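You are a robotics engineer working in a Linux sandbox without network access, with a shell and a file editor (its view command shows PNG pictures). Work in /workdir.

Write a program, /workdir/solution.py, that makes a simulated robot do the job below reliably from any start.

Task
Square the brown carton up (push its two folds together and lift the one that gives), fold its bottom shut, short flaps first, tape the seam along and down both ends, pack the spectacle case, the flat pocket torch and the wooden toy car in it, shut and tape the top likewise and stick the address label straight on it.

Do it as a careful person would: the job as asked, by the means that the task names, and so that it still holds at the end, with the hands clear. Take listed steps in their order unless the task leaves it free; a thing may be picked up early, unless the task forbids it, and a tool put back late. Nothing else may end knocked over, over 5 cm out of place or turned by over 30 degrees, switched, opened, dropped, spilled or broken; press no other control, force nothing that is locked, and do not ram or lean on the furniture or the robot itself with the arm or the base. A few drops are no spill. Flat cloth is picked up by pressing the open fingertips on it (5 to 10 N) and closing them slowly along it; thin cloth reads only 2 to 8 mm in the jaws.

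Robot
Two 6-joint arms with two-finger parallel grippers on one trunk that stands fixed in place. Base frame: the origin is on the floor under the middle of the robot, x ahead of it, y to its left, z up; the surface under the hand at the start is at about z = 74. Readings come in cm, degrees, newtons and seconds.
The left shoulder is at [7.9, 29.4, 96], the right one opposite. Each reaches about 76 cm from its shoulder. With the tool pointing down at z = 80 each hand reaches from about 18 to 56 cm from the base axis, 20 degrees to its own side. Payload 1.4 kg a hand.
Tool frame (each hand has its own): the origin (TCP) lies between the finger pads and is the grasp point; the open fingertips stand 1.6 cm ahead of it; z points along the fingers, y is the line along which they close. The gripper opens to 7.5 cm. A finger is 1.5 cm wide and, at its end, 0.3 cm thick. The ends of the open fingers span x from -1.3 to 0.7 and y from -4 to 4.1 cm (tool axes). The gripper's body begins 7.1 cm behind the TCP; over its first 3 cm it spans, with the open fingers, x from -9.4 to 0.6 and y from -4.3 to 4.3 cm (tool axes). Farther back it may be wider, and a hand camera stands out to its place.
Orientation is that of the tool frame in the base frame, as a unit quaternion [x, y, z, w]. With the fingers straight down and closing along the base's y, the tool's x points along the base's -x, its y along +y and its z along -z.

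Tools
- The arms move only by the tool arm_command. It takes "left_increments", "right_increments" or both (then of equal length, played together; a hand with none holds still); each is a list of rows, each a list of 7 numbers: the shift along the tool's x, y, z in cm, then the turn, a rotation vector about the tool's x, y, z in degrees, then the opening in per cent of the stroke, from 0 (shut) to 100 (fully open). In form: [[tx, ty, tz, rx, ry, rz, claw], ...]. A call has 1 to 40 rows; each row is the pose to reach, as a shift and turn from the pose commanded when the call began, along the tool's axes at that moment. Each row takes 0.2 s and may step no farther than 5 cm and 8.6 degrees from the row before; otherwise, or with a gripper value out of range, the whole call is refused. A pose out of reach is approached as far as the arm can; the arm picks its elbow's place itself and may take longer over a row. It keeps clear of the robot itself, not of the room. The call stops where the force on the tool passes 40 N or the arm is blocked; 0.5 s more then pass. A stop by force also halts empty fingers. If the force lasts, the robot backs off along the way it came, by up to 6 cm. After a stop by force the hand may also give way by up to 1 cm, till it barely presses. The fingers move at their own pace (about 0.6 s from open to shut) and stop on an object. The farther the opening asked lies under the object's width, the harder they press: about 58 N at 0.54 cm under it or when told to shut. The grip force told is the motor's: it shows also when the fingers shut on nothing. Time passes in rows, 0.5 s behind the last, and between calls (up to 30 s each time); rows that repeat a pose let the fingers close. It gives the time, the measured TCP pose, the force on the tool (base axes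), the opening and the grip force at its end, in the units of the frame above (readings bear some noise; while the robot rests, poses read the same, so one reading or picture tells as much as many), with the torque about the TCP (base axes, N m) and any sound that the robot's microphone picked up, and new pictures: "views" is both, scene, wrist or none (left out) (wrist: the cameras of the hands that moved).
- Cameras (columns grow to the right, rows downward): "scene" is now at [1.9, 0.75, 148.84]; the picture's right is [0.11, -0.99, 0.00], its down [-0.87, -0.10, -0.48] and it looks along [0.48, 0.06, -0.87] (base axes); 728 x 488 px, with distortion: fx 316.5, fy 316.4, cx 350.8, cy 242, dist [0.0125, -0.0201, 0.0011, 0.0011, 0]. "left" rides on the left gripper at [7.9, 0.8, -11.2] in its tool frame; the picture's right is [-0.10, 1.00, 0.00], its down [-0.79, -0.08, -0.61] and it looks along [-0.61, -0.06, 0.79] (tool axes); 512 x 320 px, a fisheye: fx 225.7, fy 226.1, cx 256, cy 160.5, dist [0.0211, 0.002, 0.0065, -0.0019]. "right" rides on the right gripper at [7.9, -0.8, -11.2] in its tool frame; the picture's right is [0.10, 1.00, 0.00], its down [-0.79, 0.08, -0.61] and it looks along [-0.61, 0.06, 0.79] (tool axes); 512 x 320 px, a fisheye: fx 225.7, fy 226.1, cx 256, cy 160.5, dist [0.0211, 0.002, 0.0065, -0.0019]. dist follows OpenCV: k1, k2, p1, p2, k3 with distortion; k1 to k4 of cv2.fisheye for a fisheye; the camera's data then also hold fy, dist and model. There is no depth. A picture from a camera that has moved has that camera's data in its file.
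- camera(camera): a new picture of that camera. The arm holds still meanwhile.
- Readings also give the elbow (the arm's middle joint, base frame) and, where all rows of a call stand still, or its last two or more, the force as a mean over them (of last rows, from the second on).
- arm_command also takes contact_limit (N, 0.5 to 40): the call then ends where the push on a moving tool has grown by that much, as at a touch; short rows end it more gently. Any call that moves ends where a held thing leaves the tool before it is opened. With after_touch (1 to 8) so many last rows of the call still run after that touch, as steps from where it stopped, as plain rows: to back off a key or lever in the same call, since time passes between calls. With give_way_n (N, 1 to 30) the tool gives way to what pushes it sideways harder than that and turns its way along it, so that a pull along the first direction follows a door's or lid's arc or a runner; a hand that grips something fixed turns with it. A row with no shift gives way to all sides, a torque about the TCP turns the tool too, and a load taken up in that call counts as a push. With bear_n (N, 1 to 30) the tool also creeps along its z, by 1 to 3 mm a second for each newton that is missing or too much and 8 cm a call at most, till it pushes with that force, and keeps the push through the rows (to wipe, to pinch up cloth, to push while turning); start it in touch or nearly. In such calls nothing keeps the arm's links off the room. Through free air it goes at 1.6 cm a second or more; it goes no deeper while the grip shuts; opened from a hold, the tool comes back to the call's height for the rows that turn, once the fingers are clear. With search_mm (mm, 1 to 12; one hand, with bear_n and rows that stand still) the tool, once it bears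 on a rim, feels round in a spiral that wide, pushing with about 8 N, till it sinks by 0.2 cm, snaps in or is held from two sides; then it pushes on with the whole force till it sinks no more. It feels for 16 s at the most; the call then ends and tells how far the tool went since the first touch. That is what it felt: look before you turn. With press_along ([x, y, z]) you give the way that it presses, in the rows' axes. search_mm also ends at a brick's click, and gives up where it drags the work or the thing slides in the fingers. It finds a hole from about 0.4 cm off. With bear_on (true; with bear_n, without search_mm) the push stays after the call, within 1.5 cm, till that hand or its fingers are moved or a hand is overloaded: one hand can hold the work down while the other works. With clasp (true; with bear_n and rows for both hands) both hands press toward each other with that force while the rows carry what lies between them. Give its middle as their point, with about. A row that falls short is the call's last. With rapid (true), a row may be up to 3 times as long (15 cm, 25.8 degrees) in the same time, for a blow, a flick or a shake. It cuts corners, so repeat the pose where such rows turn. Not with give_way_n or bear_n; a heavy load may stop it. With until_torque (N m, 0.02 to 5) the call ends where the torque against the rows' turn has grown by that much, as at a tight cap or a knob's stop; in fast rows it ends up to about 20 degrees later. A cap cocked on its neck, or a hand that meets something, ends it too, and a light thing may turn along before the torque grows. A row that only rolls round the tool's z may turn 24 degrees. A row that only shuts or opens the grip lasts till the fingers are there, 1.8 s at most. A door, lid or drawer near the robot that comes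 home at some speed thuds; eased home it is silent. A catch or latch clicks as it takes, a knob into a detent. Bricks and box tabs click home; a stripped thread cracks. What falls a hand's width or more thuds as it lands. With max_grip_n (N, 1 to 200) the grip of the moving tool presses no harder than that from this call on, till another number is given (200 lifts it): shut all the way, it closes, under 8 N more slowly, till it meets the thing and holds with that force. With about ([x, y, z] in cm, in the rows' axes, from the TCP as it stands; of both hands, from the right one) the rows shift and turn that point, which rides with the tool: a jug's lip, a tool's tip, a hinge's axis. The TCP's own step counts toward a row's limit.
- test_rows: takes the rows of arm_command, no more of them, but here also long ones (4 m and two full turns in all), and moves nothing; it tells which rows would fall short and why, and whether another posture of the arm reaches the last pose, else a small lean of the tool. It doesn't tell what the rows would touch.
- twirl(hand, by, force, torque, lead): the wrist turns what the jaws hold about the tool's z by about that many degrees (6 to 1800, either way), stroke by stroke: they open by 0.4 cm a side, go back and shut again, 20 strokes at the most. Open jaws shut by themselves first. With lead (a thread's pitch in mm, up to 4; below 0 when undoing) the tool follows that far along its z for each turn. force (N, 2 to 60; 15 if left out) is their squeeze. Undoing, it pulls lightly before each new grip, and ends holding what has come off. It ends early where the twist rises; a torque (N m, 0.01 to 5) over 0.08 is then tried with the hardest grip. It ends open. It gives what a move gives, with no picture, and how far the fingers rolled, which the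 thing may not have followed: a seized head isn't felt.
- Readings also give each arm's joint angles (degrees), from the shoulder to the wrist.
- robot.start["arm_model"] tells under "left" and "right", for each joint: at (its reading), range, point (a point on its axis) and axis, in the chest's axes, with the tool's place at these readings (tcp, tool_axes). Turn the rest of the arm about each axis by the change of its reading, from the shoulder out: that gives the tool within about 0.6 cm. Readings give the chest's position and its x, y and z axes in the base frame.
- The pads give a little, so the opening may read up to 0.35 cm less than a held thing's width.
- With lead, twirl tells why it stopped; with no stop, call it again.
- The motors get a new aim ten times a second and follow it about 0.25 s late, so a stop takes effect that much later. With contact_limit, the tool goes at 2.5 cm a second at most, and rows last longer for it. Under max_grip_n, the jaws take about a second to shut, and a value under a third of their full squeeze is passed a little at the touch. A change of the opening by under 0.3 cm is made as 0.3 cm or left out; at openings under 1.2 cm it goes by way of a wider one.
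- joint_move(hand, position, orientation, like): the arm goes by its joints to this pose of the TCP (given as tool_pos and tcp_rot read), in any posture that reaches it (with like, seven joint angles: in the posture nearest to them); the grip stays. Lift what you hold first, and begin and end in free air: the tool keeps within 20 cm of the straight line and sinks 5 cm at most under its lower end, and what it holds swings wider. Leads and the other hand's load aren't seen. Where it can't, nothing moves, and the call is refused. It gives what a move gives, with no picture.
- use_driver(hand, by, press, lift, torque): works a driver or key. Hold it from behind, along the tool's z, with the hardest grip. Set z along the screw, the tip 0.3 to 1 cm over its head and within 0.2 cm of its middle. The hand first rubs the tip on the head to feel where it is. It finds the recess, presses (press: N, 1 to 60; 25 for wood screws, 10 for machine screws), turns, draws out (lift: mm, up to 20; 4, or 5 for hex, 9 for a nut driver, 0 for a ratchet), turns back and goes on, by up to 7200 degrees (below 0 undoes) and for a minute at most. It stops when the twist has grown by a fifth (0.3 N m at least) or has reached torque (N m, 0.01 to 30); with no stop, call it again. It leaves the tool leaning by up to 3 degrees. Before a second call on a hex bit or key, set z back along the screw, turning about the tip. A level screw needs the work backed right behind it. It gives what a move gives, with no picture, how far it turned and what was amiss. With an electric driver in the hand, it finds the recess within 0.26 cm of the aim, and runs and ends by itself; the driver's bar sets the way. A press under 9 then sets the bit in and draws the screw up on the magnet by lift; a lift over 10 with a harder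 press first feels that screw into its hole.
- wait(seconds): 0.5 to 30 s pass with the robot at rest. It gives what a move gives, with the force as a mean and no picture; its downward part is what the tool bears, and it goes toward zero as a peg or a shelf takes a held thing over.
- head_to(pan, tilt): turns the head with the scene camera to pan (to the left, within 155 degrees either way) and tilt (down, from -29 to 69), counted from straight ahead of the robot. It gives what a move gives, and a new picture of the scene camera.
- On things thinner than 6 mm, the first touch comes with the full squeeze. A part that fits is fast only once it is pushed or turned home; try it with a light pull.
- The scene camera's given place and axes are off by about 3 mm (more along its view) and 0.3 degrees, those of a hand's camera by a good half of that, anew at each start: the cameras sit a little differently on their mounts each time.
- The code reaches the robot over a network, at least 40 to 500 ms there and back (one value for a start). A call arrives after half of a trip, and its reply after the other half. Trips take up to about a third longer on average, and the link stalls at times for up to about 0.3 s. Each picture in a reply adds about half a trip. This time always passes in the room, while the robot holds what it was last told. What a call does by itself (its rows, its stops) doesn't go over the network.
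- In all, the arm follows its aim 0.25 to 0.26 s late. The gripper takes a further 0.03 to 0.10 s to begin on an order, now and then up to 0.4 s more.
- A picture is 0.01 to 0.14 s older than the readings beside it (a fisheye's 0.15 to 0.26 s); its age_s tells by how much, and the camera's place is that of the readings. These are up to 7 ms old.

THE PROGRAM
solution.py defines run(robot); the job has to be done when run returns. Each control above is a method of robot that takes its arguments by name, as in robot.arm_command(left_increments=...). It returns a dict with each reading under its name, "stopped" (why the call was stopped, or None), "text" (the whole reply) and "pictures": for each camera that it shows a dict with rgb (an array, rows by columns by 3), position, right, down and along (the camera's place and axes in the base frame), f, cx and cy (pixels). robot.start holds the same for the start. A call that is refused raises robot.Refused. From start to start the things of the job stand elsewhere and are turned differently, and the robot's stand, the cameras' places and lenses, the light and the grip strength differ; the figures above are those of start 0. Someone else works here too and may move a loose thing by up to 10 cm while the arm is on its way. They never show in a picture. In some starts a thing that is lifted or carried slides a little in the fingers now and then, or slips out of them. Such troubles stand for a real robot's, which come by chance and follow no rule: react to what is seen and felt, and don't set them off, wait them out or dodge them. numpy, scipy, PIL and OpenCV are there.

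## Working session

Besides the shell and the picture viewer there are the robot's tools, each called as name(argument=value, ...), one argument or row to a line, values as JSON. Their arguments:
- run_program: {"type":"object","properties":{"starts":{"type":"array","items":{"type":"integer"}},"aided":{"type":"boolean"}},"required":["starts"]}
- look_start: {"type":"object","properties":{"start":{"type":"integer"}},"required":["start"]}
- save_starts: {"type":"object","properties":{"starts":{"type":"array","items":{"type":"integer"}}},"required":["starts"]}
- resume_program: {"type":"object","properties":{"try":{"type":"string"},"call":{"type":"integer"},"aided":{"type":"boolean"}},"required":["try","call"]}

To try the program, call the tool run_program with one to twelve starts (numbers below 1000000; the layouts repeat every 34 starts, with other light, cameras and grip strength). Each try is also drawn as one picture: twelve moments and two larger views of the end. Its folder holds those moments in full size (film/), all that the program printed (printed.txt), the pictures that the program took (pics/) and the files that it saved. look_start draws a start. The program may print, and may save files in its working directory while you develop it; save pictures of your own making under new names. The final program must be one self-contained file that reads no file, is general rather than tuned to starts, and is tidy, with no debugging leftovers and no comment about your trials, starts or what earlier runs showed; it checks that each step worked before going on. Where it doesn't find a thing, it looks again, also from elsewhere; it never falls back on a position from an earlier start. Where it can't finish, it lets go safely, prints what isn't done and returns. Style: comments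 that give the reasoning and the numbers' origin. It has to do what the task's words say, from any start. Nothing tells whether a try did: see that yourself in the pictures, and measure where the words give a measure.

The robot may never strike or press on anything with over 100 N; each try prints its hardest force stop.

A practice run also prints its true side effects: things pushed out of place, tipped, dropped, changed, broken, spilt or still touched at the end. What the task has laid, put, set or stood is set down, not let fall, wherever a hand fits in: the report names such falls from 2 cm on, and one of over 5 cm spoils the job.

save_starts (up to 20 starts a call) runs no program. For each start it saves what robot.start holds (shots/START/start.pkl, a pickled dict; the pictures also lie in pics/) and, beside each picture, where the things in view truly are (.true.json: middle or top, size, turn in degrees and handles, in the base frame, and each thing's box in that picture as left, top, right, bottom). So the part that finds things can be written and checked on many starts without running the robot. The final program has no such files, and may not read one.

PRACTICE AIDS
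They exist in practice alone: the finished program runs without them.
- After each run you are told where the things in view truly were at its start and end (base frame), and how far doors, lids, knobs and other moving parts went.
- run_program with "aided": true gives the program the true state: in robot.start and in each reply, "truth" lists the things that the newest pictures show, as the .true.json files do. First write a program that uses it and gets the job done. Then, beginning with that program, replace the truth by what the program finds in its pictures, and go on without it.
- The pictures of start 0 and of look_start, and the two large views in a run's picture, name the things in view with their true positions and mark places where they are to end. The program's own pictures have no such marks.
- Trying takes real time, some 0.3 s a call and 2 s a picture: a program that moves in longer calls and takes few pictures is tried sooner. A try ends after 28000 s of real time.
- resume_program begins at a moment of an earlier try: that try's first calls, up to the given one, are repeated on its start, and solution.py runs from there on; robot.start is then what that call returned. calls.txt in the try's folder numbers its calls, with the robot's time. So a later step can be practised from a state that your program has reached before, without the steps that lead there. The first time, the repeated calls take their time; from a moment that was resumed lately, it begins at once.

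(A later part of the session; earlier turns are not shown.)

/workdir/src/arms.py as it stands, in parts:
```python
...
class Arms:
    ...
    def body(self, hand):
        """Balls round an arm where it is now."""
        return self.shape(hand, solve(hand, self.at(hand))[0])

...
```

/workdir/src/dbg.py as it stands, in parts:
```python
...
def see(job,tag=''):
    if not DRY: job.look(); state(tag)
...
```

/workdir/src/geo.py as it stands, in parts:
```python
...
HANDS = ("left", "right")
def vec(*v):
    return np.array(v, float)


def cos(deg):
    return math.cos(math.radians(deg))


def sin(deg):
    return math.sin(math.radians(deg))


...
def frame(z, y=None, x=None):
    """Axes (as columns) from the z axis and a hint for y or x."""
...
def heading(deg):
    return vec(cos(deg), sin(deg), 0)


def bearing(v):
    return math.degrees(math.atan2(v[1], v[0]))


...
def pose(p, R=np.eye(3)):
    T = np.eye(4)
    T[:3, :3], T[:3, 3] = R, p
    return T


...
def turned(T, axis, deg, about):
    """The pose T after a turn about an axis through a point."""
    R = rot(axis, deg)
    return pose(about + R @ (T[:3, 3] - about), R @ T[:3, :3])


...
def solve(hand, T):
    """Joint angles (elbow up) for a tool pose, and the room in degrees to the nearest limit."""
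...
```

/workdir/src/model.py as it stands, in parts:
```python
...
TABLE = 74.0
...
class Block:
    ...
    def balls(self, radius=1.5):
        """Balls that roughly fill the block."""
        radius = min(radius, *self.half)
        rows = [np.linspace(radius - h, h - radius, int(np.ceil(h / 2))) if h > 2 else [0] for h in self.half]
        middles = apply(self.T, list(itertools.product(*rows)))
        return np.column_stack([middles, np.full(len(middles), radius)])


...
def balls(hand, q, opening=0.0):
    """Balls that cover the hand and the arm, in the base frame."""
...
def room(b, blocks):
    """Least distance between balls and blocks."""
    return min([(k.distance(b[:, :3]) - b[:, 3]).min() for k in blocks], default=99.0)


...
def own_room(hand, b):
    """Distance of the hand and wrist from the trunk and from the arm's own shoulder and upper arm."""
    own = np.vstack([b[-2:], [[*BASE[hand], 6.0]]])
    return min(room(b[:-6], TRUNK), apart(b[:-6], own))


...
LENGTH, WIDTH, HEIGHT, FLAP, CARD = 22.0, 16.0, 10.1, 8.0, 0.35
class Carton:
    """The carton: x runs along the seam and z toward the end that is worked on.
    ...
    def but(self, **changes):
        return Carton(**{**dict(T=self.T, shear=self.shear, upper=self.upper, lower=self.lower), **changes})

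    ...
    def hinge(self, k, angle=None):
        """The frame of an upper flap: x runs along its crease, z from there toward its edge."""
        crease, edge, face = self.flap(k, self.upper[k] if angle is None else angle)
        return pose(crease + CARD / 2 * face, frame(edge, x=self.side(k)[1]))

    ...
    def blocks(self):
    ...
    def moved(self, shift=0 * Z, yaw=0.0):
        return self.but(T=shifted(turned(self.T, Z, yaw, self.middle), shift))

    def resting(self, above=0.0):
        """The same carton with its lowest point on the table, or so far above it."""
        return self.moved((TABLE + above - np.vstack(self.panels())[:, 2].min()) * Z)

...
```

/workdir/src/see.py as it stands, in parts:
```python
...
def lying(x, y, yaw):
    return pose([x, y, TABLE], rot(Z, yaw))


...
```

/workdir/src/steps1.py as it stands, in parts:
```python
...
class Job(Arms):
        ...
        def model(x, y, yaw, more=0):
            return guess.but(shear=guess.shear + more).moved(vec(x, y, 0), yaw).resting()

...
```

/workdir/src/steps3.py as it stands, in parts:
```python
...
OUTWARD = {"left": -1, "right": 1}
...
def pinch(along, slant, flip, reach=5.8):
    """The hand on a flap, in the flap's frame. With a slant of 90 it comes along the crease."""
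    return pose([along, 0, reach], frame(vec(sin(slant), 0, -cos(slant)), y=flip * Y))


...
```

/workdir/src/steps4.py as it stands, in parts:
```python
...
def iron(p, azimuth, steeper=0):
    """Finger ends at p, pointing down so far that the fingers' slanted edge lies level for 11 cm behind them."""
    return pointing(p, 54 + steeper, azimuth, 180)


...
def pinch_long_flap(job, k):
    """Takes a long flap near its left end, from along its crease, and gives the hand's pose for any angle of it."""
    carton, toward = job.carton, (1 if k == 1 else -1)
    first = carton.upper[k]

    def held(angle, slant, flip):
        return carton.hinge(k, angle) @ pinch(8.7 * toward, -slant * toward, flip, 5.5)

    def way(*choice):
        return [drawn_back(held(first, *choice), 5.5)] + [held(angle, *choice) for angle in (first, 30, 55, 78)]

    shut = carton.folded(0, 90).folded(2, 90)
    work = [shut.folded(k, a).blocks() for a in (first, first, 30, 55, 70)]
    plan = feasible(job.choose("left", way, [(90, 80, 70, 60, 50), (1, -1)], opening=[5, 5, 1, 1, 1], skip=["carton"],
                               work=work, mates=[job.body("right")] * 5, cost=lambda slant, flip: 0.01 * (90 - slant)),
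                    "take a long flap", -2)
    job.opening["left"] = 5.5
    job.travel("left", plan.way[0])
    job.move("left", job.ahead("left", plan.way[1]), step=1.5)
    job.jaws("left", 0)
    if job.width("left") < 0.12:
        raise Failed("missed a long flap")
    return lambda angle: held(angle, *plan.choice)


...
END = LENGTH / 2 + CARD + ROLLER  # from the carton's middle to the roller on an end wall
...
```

```bash
cd /workdir; cat tools/dry.py; cat tools/_b.py
```

```text
# offline run of solution.py with a perfect robot and perception: ./py tools/dry.py [-v] layouts...
import sys,pickle,glob,os,copy,time,io,contextlib,numpy as np
from scipy.spatial.transform import Rotation as Rot
F=pickle.load(open('/workdir/view/found.pkl','rb')); src=open('/workdir/solution.py').read()
st0=pickle.load(open(glob.glob('/workdir/runs/040_start0/log.pkl')[0],'rb'))[0]
NAMES={'carton':'brown carton','tape gun':'blue tape gun','leaflet':'carton leaflet','label':'address label'}
def one(n):
    g={}; exec(src,g); g['DRY']=True; g['VERBOSE']='-vv' in sys.argv
    class R:
        class Refused(Exception): pass
        def __init__(s): s.s={k:v for k,v in st0.items() if k not in('pictures','truth')}; s.s['text']=''; s.s['stopped']=None; s.start=dict(s.s); s.calls=0
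        def arm_command(s,**k):
            job=g['JOB'][0]; s.calls+=1
            for h in('left','right'):
                rows=k.get(h+'_increments')
                if rows:
                    r=rows[-1]; T=job.aim[h]@g['pose'](r[:3],g['from_rotvec'](r[3:6])); m=len(rows); last=np.eye(4)
                    for row in rows:
                        M=g['pose'](row[:3],g['from_rotvec'](row[3:6])); d,a=g['gap'](last,M); last=M; assert d<=5 and a<=8.6,(d,a)
                    s.s[h+'_tool_pos']=list(T[:3,3]); s.s[h+'_tcp_rot']=list(Rot.from_matrix(T[:3,:3]).as_quat())
                    f=sys._getframe(); w=.3
                    while f:
                        if f.f_code.co_name=='take': w=sum(f.f_locals['widths'])/2
                        f=f.f_back
                    s.s[h+'_grip_width']=r[6]*.075 if r[6] else (s.s[h+'_grip_width'] if len(job.load[h]) else w)
            s.s['t']+=m*.2+.8; return dict(s.s)
        def __getattr__(s,n): return lambda **k:dict(s.s)
    J=g['Job']; slid=[]; _sl=g['slide_carton']
    g['slide_carton']=lambda job,goal:(_sl(job,goal),slid.append(goal))
    def look(s,*a,**k): s.outline=F[n]['outline']; s.robot.calls+=1
    def find(s,name,sight):
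        if name not in s.places: s.put(name,slid[-1] if name=='carton' and slid else F[n][NAMES.get(name,name)])
        return True
    def see_carton(s,guess,*a,**k): s.put_carton(guess); return guess
    J.look,J.find,J.see_carton=look,find,see_carton
    if 'dry_patch' in g: g['dry_patch']()
    r=R(); out=io.StringIO(); t=time.time()
    with contextlib.redirect_stdout(out): g['run'](r)
    lines=out.getvalue().split('\n')
    if not any(a.startswith('-v') for a in sys.argv):
        lim=float(os.environ.get('LIM',0.3))
        lines=[l for l in lines if l.startswith(('FAILED','  !!')) or l.startswith('  plan') and float(l.split()[1])<lim]
    b=g['JOB'][0].bench
    return f"{n}: t{r.s['t']:.0f} calls {r.calls} cpu {time.time()-t:.0f} bench {b[0,3]:.0f} {b[1,3]:.0f} {g['bearing'](b[:3,0]):.0f} moves {out.getvalue().count('== moved')}"+''.join(f" slid {T[0,3]:.0f} {T[1,3]:.0f} {g['bearing'](T[:3,0]):.0f}" for T in slid)+''.join('\n   '+l.strip()[:170] for l in lines if l.strip())
os.chdir('/tmp')
ns=[int(a) for a in sys.argv[1:] if a[0]!='-'] or range(34)
from multiprocessing import Pool
import re,collections
agg=collections.OrderedDict(); heads=[]
with Pool(2) as p:
    for n,o in zip(ns,p.imap(one,ns)):
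        if any(a.startswith('-v') for a in sys.argv): print(o,flush=True); continue
        L=o.split('\n'); heads.append(re.sub(r' calls \d+| bench| t\d+','',L[0]))
        for l in L[1:]:
            l=l.strip()
            if l.startswith('plan'): w=l.split(); key=' '.join(w[2:]).split(' (')[0]+' '+' '.join(re.findall(r'[lr] [a-zA-Z0-9/ =-]+@\d+',l.split(')')[-1])); key=re.sub(r'=-?\d+','',key); v=w[1]
            elif l.startswith('!!'): w=l.split(); key='margin '+w[3]+' '+w[-1]; v=w[4]
            else: key=l.split(" ['")[0][:90]+' '+l.split(" ['")[-1][-50:]; v=''
            agg.setdefault(key,[]).append(f'{n}:{v}' if v else str(n))
if '-h' in sys.argv: print(' | '.join(heads))
for k,v in agg.items(): print(k,'=>',' '.join(v[:8]),f'(+{len(v)-8})' if len(v)>8 else '')
import sys,pickle,glob,numpy as np
exec(open('/workdir/src/geo.py').read()+open('/workdir/src/model.py').read()); np.set_printoptions(precision=1,suppress=True,linewidth=200)
L=pickle.load(open(glob.glob(f'/workdir/runs/{sys.argv[1]}*')[0]+'/log.pkl','rb'))
for i in map(int,sys.argv[2:]):
    r=L[i]; print([l for l in r['text'].split('\n') if 'reach' in l or 'meet' in l])
    B={h:balls(h,solve(h,pose(r[h+'_tool_pos'],Rot.from_quat(r[h+'_tcp_rot']).as_matrix()))[0],r[h+'_grip_width']) for h in HANDS}
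    a,b=B['left'],B['right']; D=np.linalg.norm(a[:,None,:3]-b[None,:,:3],axis=-1)-a[:,None,3]-b[None,:,3]
    for k in np.argsort(D,axis=None)[:4]: i_,j_=np.unravel_index(k,D.shape); print('  l',i_,'r',j_,round(D[i_,j_],1),a[i_],b[j_])
```

```bash
cd /workdir; cat > tools/_c.py <<'E'
import numpy as np
exec(open('/workdir/src/geo.py').read()+open('/workdir/src/model.py').read()+open('/workdir/src/arms.py').read()+open('/workdir/src/see.py').read()+open('/workdir/src/steps3.py').read()+open('/workdir/src/steps4.py').read()); np.set_printoptions(precision=1,suppress=True,linewidth=200)
c=Carton(lying(46,-20,-55),upper=(66,0,77,-19)).resting()
level=c.middle+(HEIGHT/2-.1)*Z
for slant,flip in ((80,-1),(90,-1),(80,1),(90,1),(70,1)):
  for ang in (32,26):
    Lh=c.hinge(1,ang)@pinch(8.7,-slant,flip,5.5); ql,ml=solve('left',Lh); a=balls('left',ql,.3)
    out=[]
    for swing,lean,aside in ((8,20,2),(8,30,1),(16,30,1),(0,30,1)):
        edge=level-aside*c.across
        T=turned(iron(edge+5.6*heading(-55+swing),-55+swing),c.seam,lean,edge); q,m=solve('right',T); b=balls('right',q)
        D=np.linalg.norm(a[:,None,:3]-b[None,:,:3],axis=-1)-a[:,None,3]-b[None,:,3]; i,j=np.unravel_index(D.argmin(),D.shape)
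        out.append(f'{D.min():.1f} l{i} r{j} m{m:.0f} B{room(b,c.blocks()[9:]):.1f}')
    print(slant,flip,ang,round(ml),out)
print(len(a))
E
./py tools/_c.py
```

```text
80 -1 32 44 ['1.7 l13 r27 m6 B0.2', '2.0 l13 r27 m7 B-0.6', '2.8 l13 r27 m-2 B-1.7', '1.6 l13 r27 m17 B0.6']
80 -1 26 46 ['1.7 l13 r27 m6 B0.2', '2.3 l13 r27 m7 B-0.6', '3.3 l13 r27 m-2 B-1.7', '1.6 l13 r27 m17 B0.6']
90 -1 32 27 ['3.4 l13 r27 m6 B0.2', '3.7 l13 r27 m7 B-0.6', '4.4 l13 r27 m-2 B-1.7', '3.0 l8 r20 m17 B0.6']
90 -1 26 28 ['3.4 l13 r27 m6 B0.2', '3.9 l13 r27 m7 B-0.6', '4.8 l13 r27 m-2 B-1.7', '3.3 l13 r27 m17 B0.6']
80 1 32 -28 ['4.5 l0 r20 m6 B0.2', '4.2 l0 r20 m7 B-0.6', '5.1 l2 r20 m-2 B-1.7', '3.4 l0 r20 m17 B0.6']
80 1 26 -34 ['5.0 l0 r20 m6 B0.2', '4.7 l0 r20 m7 B-0.6', '5.6 l2 r20 m-2 B-1.7', '3.9 l0 r20 m17 B0.6']
90 1 32 -30 ['4.4 l0 r20 m6 B0.2', '4.1 l0 r20 m7 B-0.6', '5.0 l0 r20 m-2 B-1.7', '3.2 l0 r20 m17 B0.6']
90 1 26 -36 ['5.0 l0 r20 m6 B0.2', '4.7 l0 r20 m7 B-0.6', '5.6 l0 r20 m-2 B-1.7', '3.8 l0 r20 m17 B0.6']
70 1 32 -28 ['4.1 l26 r27 m6 B0.2', '4.2 l2 r20 m7 B-0.6', '4.8 l26 r27 m-2 B-1.7', '3.5 l0 r20 m17 B0.6']
70 1 26 -33 ['4.4 l26 r27 m6 B0.2', '4.7 l26 r27 m7 B-0.6', '5.5 l2 r20 m-2 B-1.7', '4.0 l0 r20 m17 B0.6']
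35
```

```bash
cd /workdir; python3 - <<'E'
s=open('src/steps4.py').read()
s=s.replace("work=work, mates=[job.body(\"right\")] * 5, cost=lambda slant, flip: 0.01 * (90 - slant)),","work=work, mates=[job.body(\"right\")] * 5, cost=lambda slant, flip: 0.1 * (90 - slant)),")
open('src/steps4.py','w').write(s)
E
./build e31; LIM=5 ./py tools/dry.py -v 3 | grep -v '^ *==' | grep -v tip | cut -c1-150 | grep -e long -e 'hold the short'; ./build e32 052 bend_right_flap
```

```text
   plan 0.5 take a long flap (90, -1) l work4/ball3@4=0.5
   plan 1.0 hold the short flaps (0, 20, 2) r mate@2=1.4
   plan 0.5 take a long flap (90, 1) l work10/ball10@4=0.5
   plan 2.9 press the long flaps (35,) l work4/ball11@1=7.8
   plan 0.3 take a long flap (90, -1) l q3=-86@4=0.3
   plan 1.0 hold the short flaps (0, 20, 2) r mate@2=1.4
   plan 0.2 take a long flap (90, 1) l own@0=0.2
   !! margin 131 left -1.5 [-50.  40.  49. -89.  -5. -44.] finish_long_flap
   plan 2.9 press the long flaps (35,) l wooden toy car@1=6.2resume try 052_start3 call 54 (logidx 9)
```

resume_program(
  try="052_start3",
  call=54,
  aided=true,
)

```text
start 3: the program ran to its end; ended at 376 s after 115 calls; force stops 0; side effects: none; picture: runs/056_start3/film.png
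truly, at the start (base frame, cm): brown carton middle [47.0, -17.0, 74.2], turned -90.0 degrees; spectacle case middle [41.6, 19.4, 75.7], turned -20.0 degrees; brown carton inside top [42.5, -17.0, 82.3], turned -90.0 degrees; flat pocket torch middle [54.1, 8.8, 75.5], turned -91.0 degrees; wooden toy car middle [31.1, 7.2, 75.9], turned 86.0 degrees; address label middle [66.5, 8.0, 81.5], turned -90.0 degrees; brown carton front bottom flap middle [37.9, -17.0, 74.2], turned to 0.0 degrees (shut 90.0, open 0.0); brown carton left bottom flap middle [38.3, -14.0, 74.8], turned to 0.0 degrees (shut 90.0, open 0.0); brown carton back bottom flap middle [37.9, -33.0, 75.1], turned to 0.0 degrees (shut 90.0, open 0.0); brown carton left wall middle [47.0, -14.0, 74.8], turned to 2.0 degrees (shut 90.0, open 0.0); brown carton back wall middle [47.0, -33.0, 75.1], turned to 178.0 degrees (shut 90.0, open 0.0); brown carton left top flap middle [55.7, -14.0, 74.8], turned to 0.0 degrees (shut 90.0, open 0.0); brown carton front top flap middle [56.1, -17.0, 74.2], turned to 0.0 degrees (shut 90.0, open 0.0); brown carton back top flap middle [56.1, -33.0, 75.1], turned to 0.0 degrees (shut 90.0, open 0.0)
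truly, at the end (base frame, cm): 
truly, parts that move: brown carton front bottom flap turns from 90 (shut) to 0 (open) degrees: 0 at the start, -39.3 to 90.3 on the way, 90.2 at the end; brown carton left bottom flap turns from 90 (shut) to 0 (open) degrees: 0 at the start, -0.2 to 126.3 on the way, 90 at the end; brown carton back bottom flap turns from 90 (shut) to 0 (open) degrees: 0 at the start, -1.5 to 90.3 on the way, 90.3 at the end; brown carton left wall turns from 90 (shut) to 0 (open) degrees: 2 at the start, 2 to 89.7 on the way, 89.6 at the end; brown carton back wall turns from 90 (shut) to 0 (open) degrees: 178 at the start, 90.3 to 178 on the way, 90.4 at the end; brown carton left top flap turns from 90 (shut) to 0 (open) degrees: 0 at the start, -0.7 to 0 on the way, -0.7 at the end; brown carton front top flap turns from 90 (shut) to 0 (open) degrees: 0 at the start, -0.8 to 2.1 on the way, 1.5 at the end; brown carton back top flap turns from 90 (shut) to 0 (open) degrees: 0 at the start, -0.8 to 1.5 on the way, 0 at the end
```

```bash
cd /workdir; ./show 056 150 100 | grep -v '^ *[lr] tip' | tail -62
```

```text
## 056_start3
   seen [ 48.  -20.8  87. ] -66 85 moved [1.2 0.6] err [ 0.1  0.3 -0. ] -1 true shear [83.9] tilt 90
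  plan 2.2 press a short flap (0, 15) r q3=77@0=2.2
   TRUTH ironed [40.5, -23.6, 87.1] -68.0 90 walls 88 92 88 bot 0 111 -1 -2 top -1 1 0 1
   TRUTH  [40.5, -23.7, 87.1] -68.0 90 walls 87 93 87 bot 0 66 -1 -2 top - 1 0 1
== iron_right_flap #7 t156 cpu1
   seen [ 48.4 -20.7  87. ] -69 90 moved [0.4 0.1] err [ 0.2  0.1 -0. ] -1 true shear [87.4] tilt 90
  plan 1.1 take the near flap (8, 30, 1) r q3=80@0=1.5
   seen [ 50.  -21.1  87. ] -73 90 moved [ 1.6 -0.5] err [ 0.5 -0.2 -0.2] -1 true shear [86.8] tilt 89
   seen [ 46.  -20.2  87. ] -55 90 moved [-0.  -0.2] err [ 0.5 -0.2 -0.2] -1 true shear [86.8] tilt 89
  plan 1.1 fold a short flap (30, 15, 30, -45) l work7/ball4@6=2.0
   TRUTH  [38.8, -25.0, 87.2] -55.0 90 walls 87 93 87 bot 77 66 -3 -2 top -1 1 1 1
== push_left_flap #19 t186 cpu2
   seen [ 45.8 -20.3  87. ] -55 90 moved [-0.2 -0.1] err [ 0.3  0.1 -0.2] 0 true shear [87.0] tilt 90
  plan 0.5 take a long flap (90, -1) l work4/ball3@4=0.5
   TRUTH  [38.8, -25.1, 87.2] -54.0 90 walls 88 92 88 bot 74 66 -18 1 top -1 - 1 1
== spread_near_flap #28 t200 cpu3
   seen [ 45.6 -20.4  87. ] -55 90 moved [-0.2 -0.1] err [ 0.1  0.  -0.2] -1 true shear [87.6] tilt 90
  plan 1.1 hold the short flaps (0, 20, 2) r mate@2=1.5
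   TRUTH  [38.9, -25.1, 87.2] -54.0 90 walls 88 92 88 bot 98 95 -18 1 top -1 - 1 1
== hold_short_flaps #32 t209 cpu3
   TRUTH  [39.2, -24.8, 87.1] -53.0 90 walls 88 92 88 bot 84 89 -18 44 top -1 - 0 1
== finish_long_flap #41 t240 cpu4
   seen [ 45.8 -19.8  87. ] -53 90 moved [0.2 0.6] err [ 0.1  0.1 -0. ] 0 true shear [87.7] tilt 90
  plan 0.5 take a long flap (90, 1) l work10/ball10@4=0.5
   TRUTH  [38.6, -25.4, 87.1] -53.0 90 walls 90 90 90 bot 87 86 44 39 top -1 1 1 -1
== finish_long_flap #51 t266 cpu4
  plan 2.9 press the long flaps (35,) l work4/ball4@1=7.8
   TRUTH  [38.7, -25.5, 87.1] -53.0 90 walls 90 90 90 bot 90 90 90 90 top -1 - 0 -
== shut_end #56 t278 cpu4
   seen [ 45. -20.  87.] -53 90 moved [-0.8 -0.2] err [-0.2  0.5 -0. ] 0 true shear [89.7] tilt 90
  plan 1.1 hold the carton for the tape (2, 20, -95, -45) l mate@1=1.2
   go [-12.5  -5.    8.    3. ] [-13.8  -5. ] [ 0.2 -0.6  0.5]  rip
   go [-12.5  -1.6   8.    3. ] [-13.6  -1.5] [ 0.2 -0.5  0.6] 
   go [-12.5  -1.2   8.    3. ] [-13.6  -1.2] [ 0.2 -0.5  0.6]  rip
   go [-12.5  -0.8   8.    3. ] [-13.5  -0.5] [ 0.2 -0.6  0.6]  rip
   go [-12.5  -0.4   8.    3. ] [-11.6   0.3] [ 1.  -0.7  0.3] 
   heard 76 rip, rip, rip
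   go [-4.  -0.4 -3.   0.   5. ] [-5.1  0.3] [ 0.6 -0.4  0.8]  rip, rip, rip
   heard 78 rip, rip
   go [  1.    0.3 -10.    0.    4.5] [0.6 0.4] [ 0.7 -0.3  0.6]  rip, rip
   heard 83 rip, rip
   go [ 11.5   0.3 -18.    0.    4.5] [12.2 -1.3] [ 1.1 -0.2  0.4]  rip, rip
   go [ 13.    0.3 -20.    0.    4. ] [13.4 -1.3] [ 1.2 -0.2  0.3] 
   go [ 14.   -2.1 -52. ] [14.4 -2.2] [ 1.  -0.4 -0.3] 
   go [ 12.5  -2.1 -52.   -2.5] [11.3 -1.4] [ 1.2 -0.4 -0.3] 
   go [ 12.5  -5.9 -52.   -2.5] [11.2 -5.1] [ 1.  -0.4 -0.3] 
   go [ 12.5  -5.9 -44.   -2.5] [10.7 -5. ] [ 1.1 -0.4 -0.2] 
   go [ 12.5  -5.9 -38.   -2.5] [10.6 -5.2] [ 1.2 -0.3 -0. ] 
   go [ 12.5  -5.9 -32.   -2.5] [10.4 -5.2] [ 1.2 -0.3  0. ] 
   heard 99 snap
   go [ 12.5  -5.9 -26.   -2.5] [10.7 -5.2] [ 1.3 -0.2  0.2]  snap
   go [ 18.5   6.  -13. ] [18.4  6.3] [ 1.5 -0.2  0.4] 
   TRUTH  [38.5, -25.6, 87.1] -53.0 90 walls 90 - - bot 90 - 90 90 top -1 1 2 -
== tape_seam #104 t347 cpu7
   TRUTH  [38.5, -25.6, 87.1] -53.0 90 walls 90 90 - bot 90 90 90 90 top -1 1 2 -
== lay_gun_down #111 t363 cpu7
   TRUTH end [38.5, -25.6, 87.1] -53.0 90 walls - - - bot - - - - top - - - -
```

View /workdir/runs/056_start3/film.png

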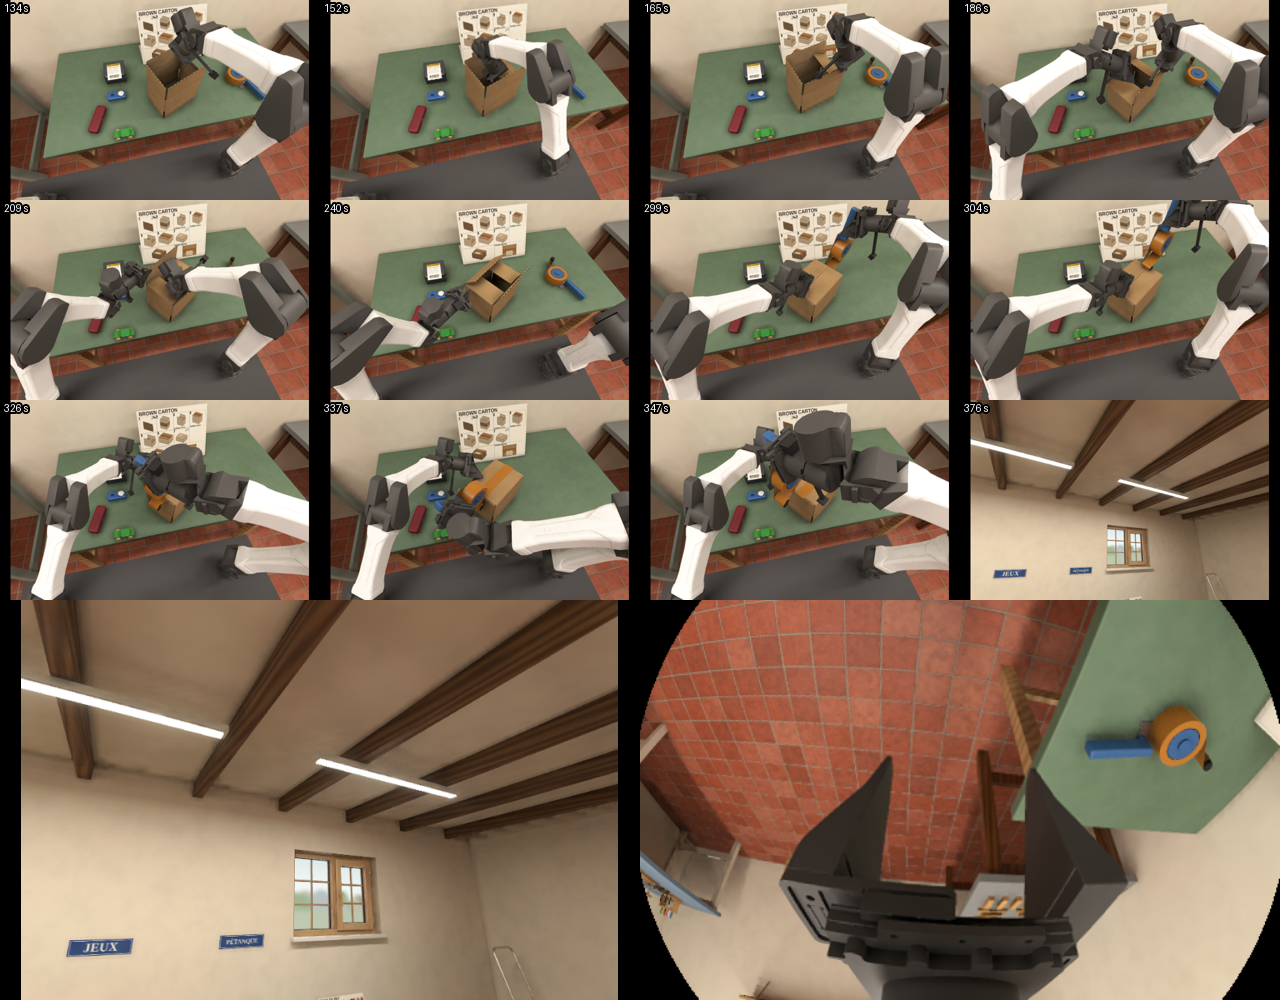

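```bash
cd /workdir; ls runs/056*/pics/*.png | tail -3; cat tools/mont.py | head -20; f=$(ls runs/056*/pics/*scene.png | tail -2 | head -1); ./py tools/mont.py view/a.png $f -c 1 -s 3 --crop 300,100,520,290
```

```text
runs/056_start3/pics/194_scene.png
runs/056_start3/pics/197_scene.png
runs/056_start3/pics/198_scene.png
import sys,cv2,numpy as np
def mont(files,out,cols=3,scale=1.0,crop=None,labels=None):
    ims=[]
    for i,f in enumerate(files):
        im=cv2.imread(f) if isinstance(f,str) else f
        if crop: im=im[crop[1]:crop[3],crop[0]:crop[2]]
        im=cv2.resize(im,None,fx=scale,fy=scale,interpolation=cv2.INTER_AREA if scale<1 else cv2.INTER_CUBIC)
        lab=labels[i] if labels else (f[-22:] if isinstance(f,str) else str(i))
        im=im.copy()
        cv2.putText(im,lab,(3,12),0,0.4,(0,0,0),3);cv2.putText(im,lab,(3,12),0,0.4,(0,255,255),1)
        ims.append(im)
    h=max(i.shape[0] for i in ims);w=max(i.shape[1] for i in ims)
    rows=(len(ims)+cols-1)//cols
    M=np.zeros((rows*h,cols*w,3),np.uint8)
    for i,im in enumerate(ims):
        M[(i//cols)*h:(i//cols)*h+im.shape[0],(i%cols)*w:(i%cols)*w+im.shape[1]]=im
    cv2.imwrite(out,M)
if __name__=='__main__':
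    import argparse
    p=argparse.ArgumentParser();p.add_argument('out');p.add_argument('files',nargs='+');p.add_argument('-c',type=int,default=3);p.add_argument('-s',type=float,default=1);p.add_argument('--crop',type=int,nargs=4)usage: mont.py [-h] [-c C] [-s S] [--crop CROP CROP CROP CROP]
               out files [files ...]
mont.py: error: argument --crop: expected 4 arguments
```

View /workdir/view/a.png

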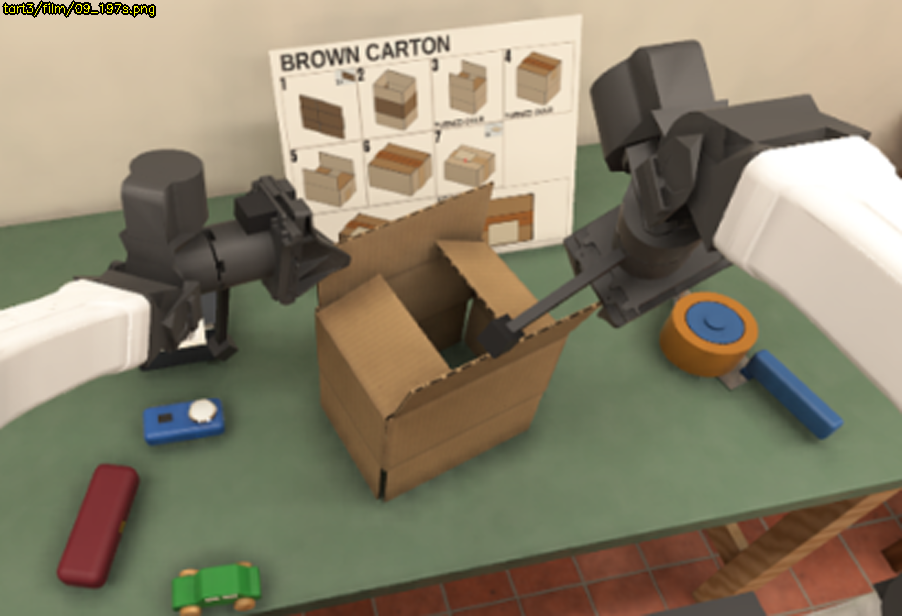

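```bash
cd /workdir; ./py tools/mont.py view/a.png runs/056*/pics/194_scene.png runs/056*/pics/197_scene.png -c 2 -s 2.2 --crop 280 100 520 290
```

```text
(no output)
```

View /workdir/view/a.png

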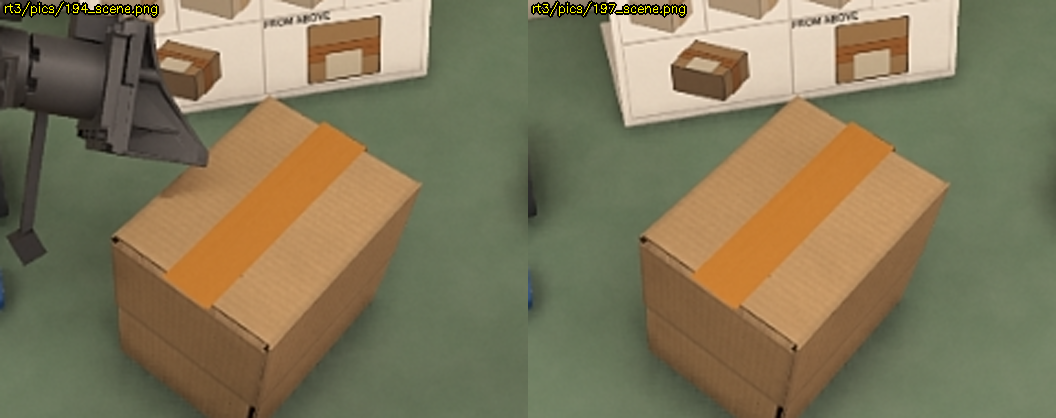

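```bash
cd /workdir; ./show 038 160 70 | tail -42; cat src/e26.py | head -50
```

```text
## 038_start0
   TRUTH  [36.6, -24.8, 87.1] -61.0 90 walls 89 91 89 bot 97 102 91 91 top -1 - 1 -
#2 t428 r [ 33.9  -1.2 106.1] e [-0.5  2.  -0. ] 8 F [-2.  5. -3.] w 2.17  heard: snap
tilt s,n,z [13.5  1.3 -4.4] lean -34 F [ 6.  0. -3.]
off s,n,z [17.3  0.3  3.7] lean -24 F [-0. -1. -6.]
over s,n,z [-16.   -0.   -4.3] lean 8 F [-2.  1. -3.]
#5 t439 r [ 53.4 -37.  107.6] e [ 1.3 -2.3 -0.1] 10 F [ 4. -6. -3.] w 2.17  heard: rip
wall s,n,z [-14.7   0.7  -4.2] lean 3 F [-7.  1. -3.]
#6 t441 r [ 53.4 -36.9 110. ] e [ 1.3 -2.3 -0.3] 10 F [ 2. -4. -6.] w 2.17  heard: rip
up s,n,z [-14.7   0.7  -1.8] lean 3 F [-4. -1. -6.]
#7 t442 r [ 53.3 -36.8 111.5] e [ 1.3 -2.2 -0.1] 10 F [ 2. -4. -6.] w 2.17  heard: rip
up s,n,z [-14.6   0.7  -0.3] lean 3 F [-4. -0. -6.]
up s,n,z [-14.5   0.7   0.3] lean 3 F [-5. -1. -4.]
#9 t444 r [ 53.2 -36.5 112.7] e [ 1.2 -1.9  0. ] 8 F [ 0. -4. -2.] w 2.17  heard: rip
up s,n,z [-13.8   0.9   1. ] lean 5 F [-3. -1. -2.]
up s,n,z [-9.   0.1  1.9] lean 13 F [ 2. -1. -3.]
#11 t447 r [ 49.6 -29.7 114.6] e [-0.4  1.3  1.4] 6 F [ 1. -1. 11.] w 2.2  heard: rip, rip
top s,n,z [-4.8  1.5  3.4] lean 9 F [-2. -0. 11.]
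top s,n,z [-3.8  2.4  3.8] lean 5 F [-2. -1. 12.]
away s,n,z [-4.1  0.4  5.7] lean 5 F [ 0. -0. -5.]
away s,n,z [-4.1  0.3  9.6] lean 5 F [ 2. -3. -6.]
away s,n,z [-8.3  0.4  9.5] lean 5 F [ 2. -1. -7.]
#16 t454 r [ 52.3 -35.2 121.2] e [-0.2 -0.2 -0.8] 3 F [-3.  2. -7.] w 2.17  heard: snap
away s,n,z [-12.4   0.4   9.5] lean 4 F [ 3. -2. -7.]
   TRUTH  [36.3, -24.7, 87.1] -62.0 90 walls 89 91 89 bot 96 102 90 91 top -1 - 1 -
DRY=False
def need(r,tag,least=0):
    print('  plan',tag,round(float(r[0]),1),r[1])
    if r[0]<least and not DRY: raise Failed(tag)
    return r
def pointing(p,pitch,az,roll):
    """finger ends at p, tool pointing at bearing az and down by pitch; roll 0: camera below, jaws level"""
    z=heading(az)*cos(pitch)-Z*sin(pitch)
    return tip_at(p,frame(z,y=heading(az+90))@rot(Z,roll))
def both(A,W,**k): return A.glide(left=W['left'],right=W['right'],**k)
def see(A,tag=''):
    A.call('camera',camera='scene'); state(tag)
def true_carton():
    """standing carton; side 0 = right wall, z up"""
    t=TRUTH; C=t['brown carton']; x=heading(C['yaw']); f=vec(*C['centre'])
    al=[t[k]['now'] for k in('left wall','right wall') if k in t][0]
    down=any(v['pivot'][2]>f[2] for k,v in t.items() if 'bottom flap' in k) or any(v['pivot'][2]<f[2] for k,v in t.items() if 'top flap' in k)
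    sh=al if down else 180-al; s=1 if down else -1
    c=f+s*(.17*np.cross(Z,x)+8*rot(Z,sh)@x)
    e='bottom' if down else 'top'
    names=('right','back','left','front') if down else ('right','front','left','back')
    up=tuple(t.get(f'{k} {e} flap',{}).get('now',0) for k in names)
    return Carton(pose(c,frame(Z,x=x)),sh,up,(0,0,0,0) if down else None)
def put(A,K): A.blocks['box']=K.hull()
GUN=np.array([[-5,2,w,2] for w in(-1,1)]+[[-10.45+2.6*cos(a),5.75+2.6*sin(a),0,2.8] for a in range(0,360,60)]+[[u,3.2,0,1.8] for u in(-18,-21,-24,-28)])
GUN_MID=vec(-13,4.5,0)
def gun_pose(p,t,lean):
    u=-Z*cos(lean)+t*sin(lean); v=-Z*sin(lean)-t*cos(lean)
    return pose(p,np.column_stack([u,v,np.cross(u,v)]))
def gun_true():
    g=TRUTH['blue tape gun']; u=heading(g['yaw']); v=np.cross(Z,u)
    return pose(vec(*g['centre'])+14.15*u-5*v,np.column_stack([u,v,Z]))
def gun_grip(beta,u,flip): return pose([u,3.2,-.3],frame(vec(sin(beta),0,-cos(beta)),y=flip*Y))
def gun_blocks(G): return [Block(G@pose([-8,5,0]),(18,12.5,5.8)),Block(G@pose([-23,3.2,0]),(13,2.4,3.4))]
PARK={h:chain(h,vec(s*82,-5,5,80,0,0))[0] for h,s in zip(HANDS,(1,-1))}
def main(robot):
    A=Arms(robot); A.opening={'left':7.5,'right':7.5}
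    for h in HANDS: A.travel(h,PARK[h])
    A.call('head_to',pan=-12,tilt=58)
    A.call('head_to',pan=150,tilt=-20)
```

```bash
cd /workdir; ls runs/056*/pics/*scene.png | tail -14 | tr '\n' ' '; ./py tools/mont.py view/a.png $(ls runs/056*/pics/*scene.png | tail -13 | head -9) -c 3 -s 1.5 --crop 230 100 500 320
```

```text
runs/056_start3/pics/167_scene.png runs/056_start3/pics/169_scene.png runs/056_start3/pics/171_scene.png runs/056_start3/pics/173_scene.png runs/056_start3/pics/175_scene.png runs/056_start3/pics/177_scene.png runs/056_start3/pics/179_scene.png runs/056_start3/pics/181_scene.png runs/056_start3/pics/183_scene.png runs/056_start3/pics/185_scene.png runs/056_start3/pics/187_scene.png runs/056_start3/pics/194_scene.png runs/056_start3/pics/197_scene.png runs/056_start3/pics/198_scene.png 
```

View /workdir/view/a.png

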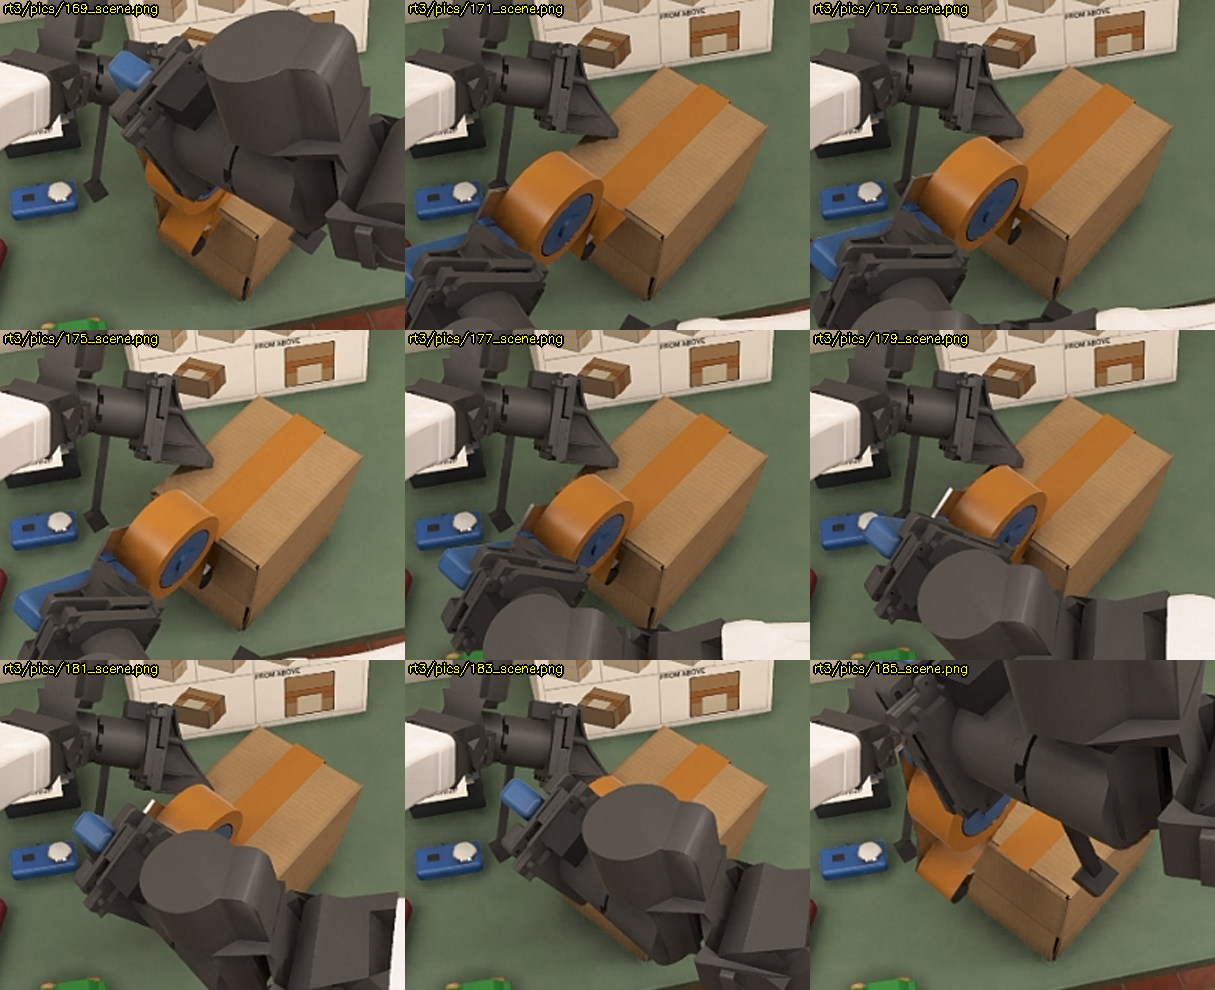

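```bash
cd /workdir
cat > tools/_d.py <<'E'
import numpy as np
exec(''.join(open('/workdir/src/%s.py'%n).read() for n in 'geo model arms see steps1 steps2 steps3 steps4'.split())); np.set_printoptions(precision=1,suppress=True,linewidth=200)
def clasp(hand,pitch,inward,flip=1):
    out=OUTWARD[hand]*X
    R=frame(cos(inward)*(cos(pitch)*Y-sin(pitch)*Z)-sin(inward)*out,x=-flip*out)
    return pose(out*(LENGTH/2+CARD)-0.5*Z-R@vec(.7 if flip>0 else -1.3,0,1.6),R)
def way(start,x,y,yaw,turn=90):
    c0=start; out=[]
    for t in np.linspace(0,1,7):
        c=c0.but(T=turned(c0.T,c0.seam,-turn*t,c0.middle)).moved(vec(x-c0.middle[0],y-c0.middle[1],0)*t,(yaw-bearing(c0.seam))*t).resting(1.0*(0<t<1)); out.append(c)
    return out
def best(hand,cs):
    b=(-99,)
    for p in range(-10,51,10):
        for i in range(15,76,10):
            for f in (1,-1):
                if f<0 and i<55: continue
                g=clasp(hand,p,i,f); m=99
                for c in cs:
                    q,mm=solve(hand,c.T@g); m=min(m,mm)
                    if m<b[0]: break
                    bb=balls(hand,q,7.5); m=min(m,5*((bb[:,2]-bb[:,3]).min()-TABLE),5*own_room(hand,bb))
                if m>b[0]: b=(round(m),p,i,f)
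    return b
for b in ((46,-20,-55),(40,-20,-55),(46,-20,-65)):
    s=Carton(lying(*b),upper=None).resting(); print(b,s.middle,way(s,46,-20,-55)[-1].axis)
    for x,y,yaw in ((46,-20,-55),(42,-20,-55),(46,-20,-75),(46,-15,-75),(46,-20,-90),(46,-10,-90),(42,-15,-90),(50,-15,-90)):
        cs=way(s,x,y,yaw); print('  ',x,y,yaw,[best(h,cs) for h in HANDS])
E
./py tools/_d.py
```

```text
(46, -20, -55) [ 46. -20.  87.] [0.8 0.6 0. ]
   46 -20 -55 [(23, 40, 55, -1), (-10, 0, 15, 1)]
   42 -20 -55 [(23, 40, 55, -1), (8, 0, 15, 1)]
   46 -20 -75 [(23, 40, 55, -1), (8, 0, 15, 1)]
   46 -15 -75 [(23, 40, 55, -1), (8, 0, 15, 1)]
   46 -20 -90 [(18, 40, 65, -1), (17, 10, 15, 1)]
   46 -10 -90 [(19, 30, 55, -1), (17, 10, 15, 1)]
   42 -15 -90 [(23, 40, 55, -1), (17, 10, 15, 1)]
   50 -15 -90 [(12, 30, 65, -1), (13, 10, 15, 1)]
(40, -20, -55) [ 40. -20.  87.] [0.8 0.6 0. ]
   46 -20 -55 [(22, 50, 55, -1), (-10, 0, 15, 1)]
   42 -20 -55 [(22, 50, 55, -1), (-3, 0, 15, 1)]
   46 -20 -75 [(22, 50, 55, -1), (2, 0, 25, 1)]
   46 -15 -75 [(22, 50, 55, -1), (6, 10, 15, 1)]
   46 -20 -90 [(15, 50, 65, -1), (14, 10, 15, 1)]
   46 -10 -90 [(11, 50, 65, -1), (14, 10, 15, 1)]
   42 -15 -90 [(14, 50, 65, -1), (14, 10, 15, 1)]
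   50 -15 -90 [(5, 40, 65, -1), (13, 10, 15, 1)]
(46, -20, -65) [ 46. -20.  87.] [0.8 0.6 0. ]
   46 -20 -55 [(25, 30, 55, -1), (-10, 0, 15, 1)]
   42 -20 -55 [(25, 30, 55, -1), (-1, 0, 15, 1)]
   46 -20 -75 [(25, 30, 55, -1), (6, 0, 25, 1)]
   46 -15 -75 [(25, 30, 55, -1), (6, 0, 25, 1)]
   46 -20 -90 [(18, 40, 65, -1), (17, 10, 15, 1)]
   46 -10 -90 [(22, 30, 55, -1), (23, 10, 15, 1)]
   42 -15 -90 [(25, 30, 55, -1), (25, 10, 15, 1)]
   50 -15 -90 [(17, 30, 65, -1), (13, 10, 15, 1)]
```

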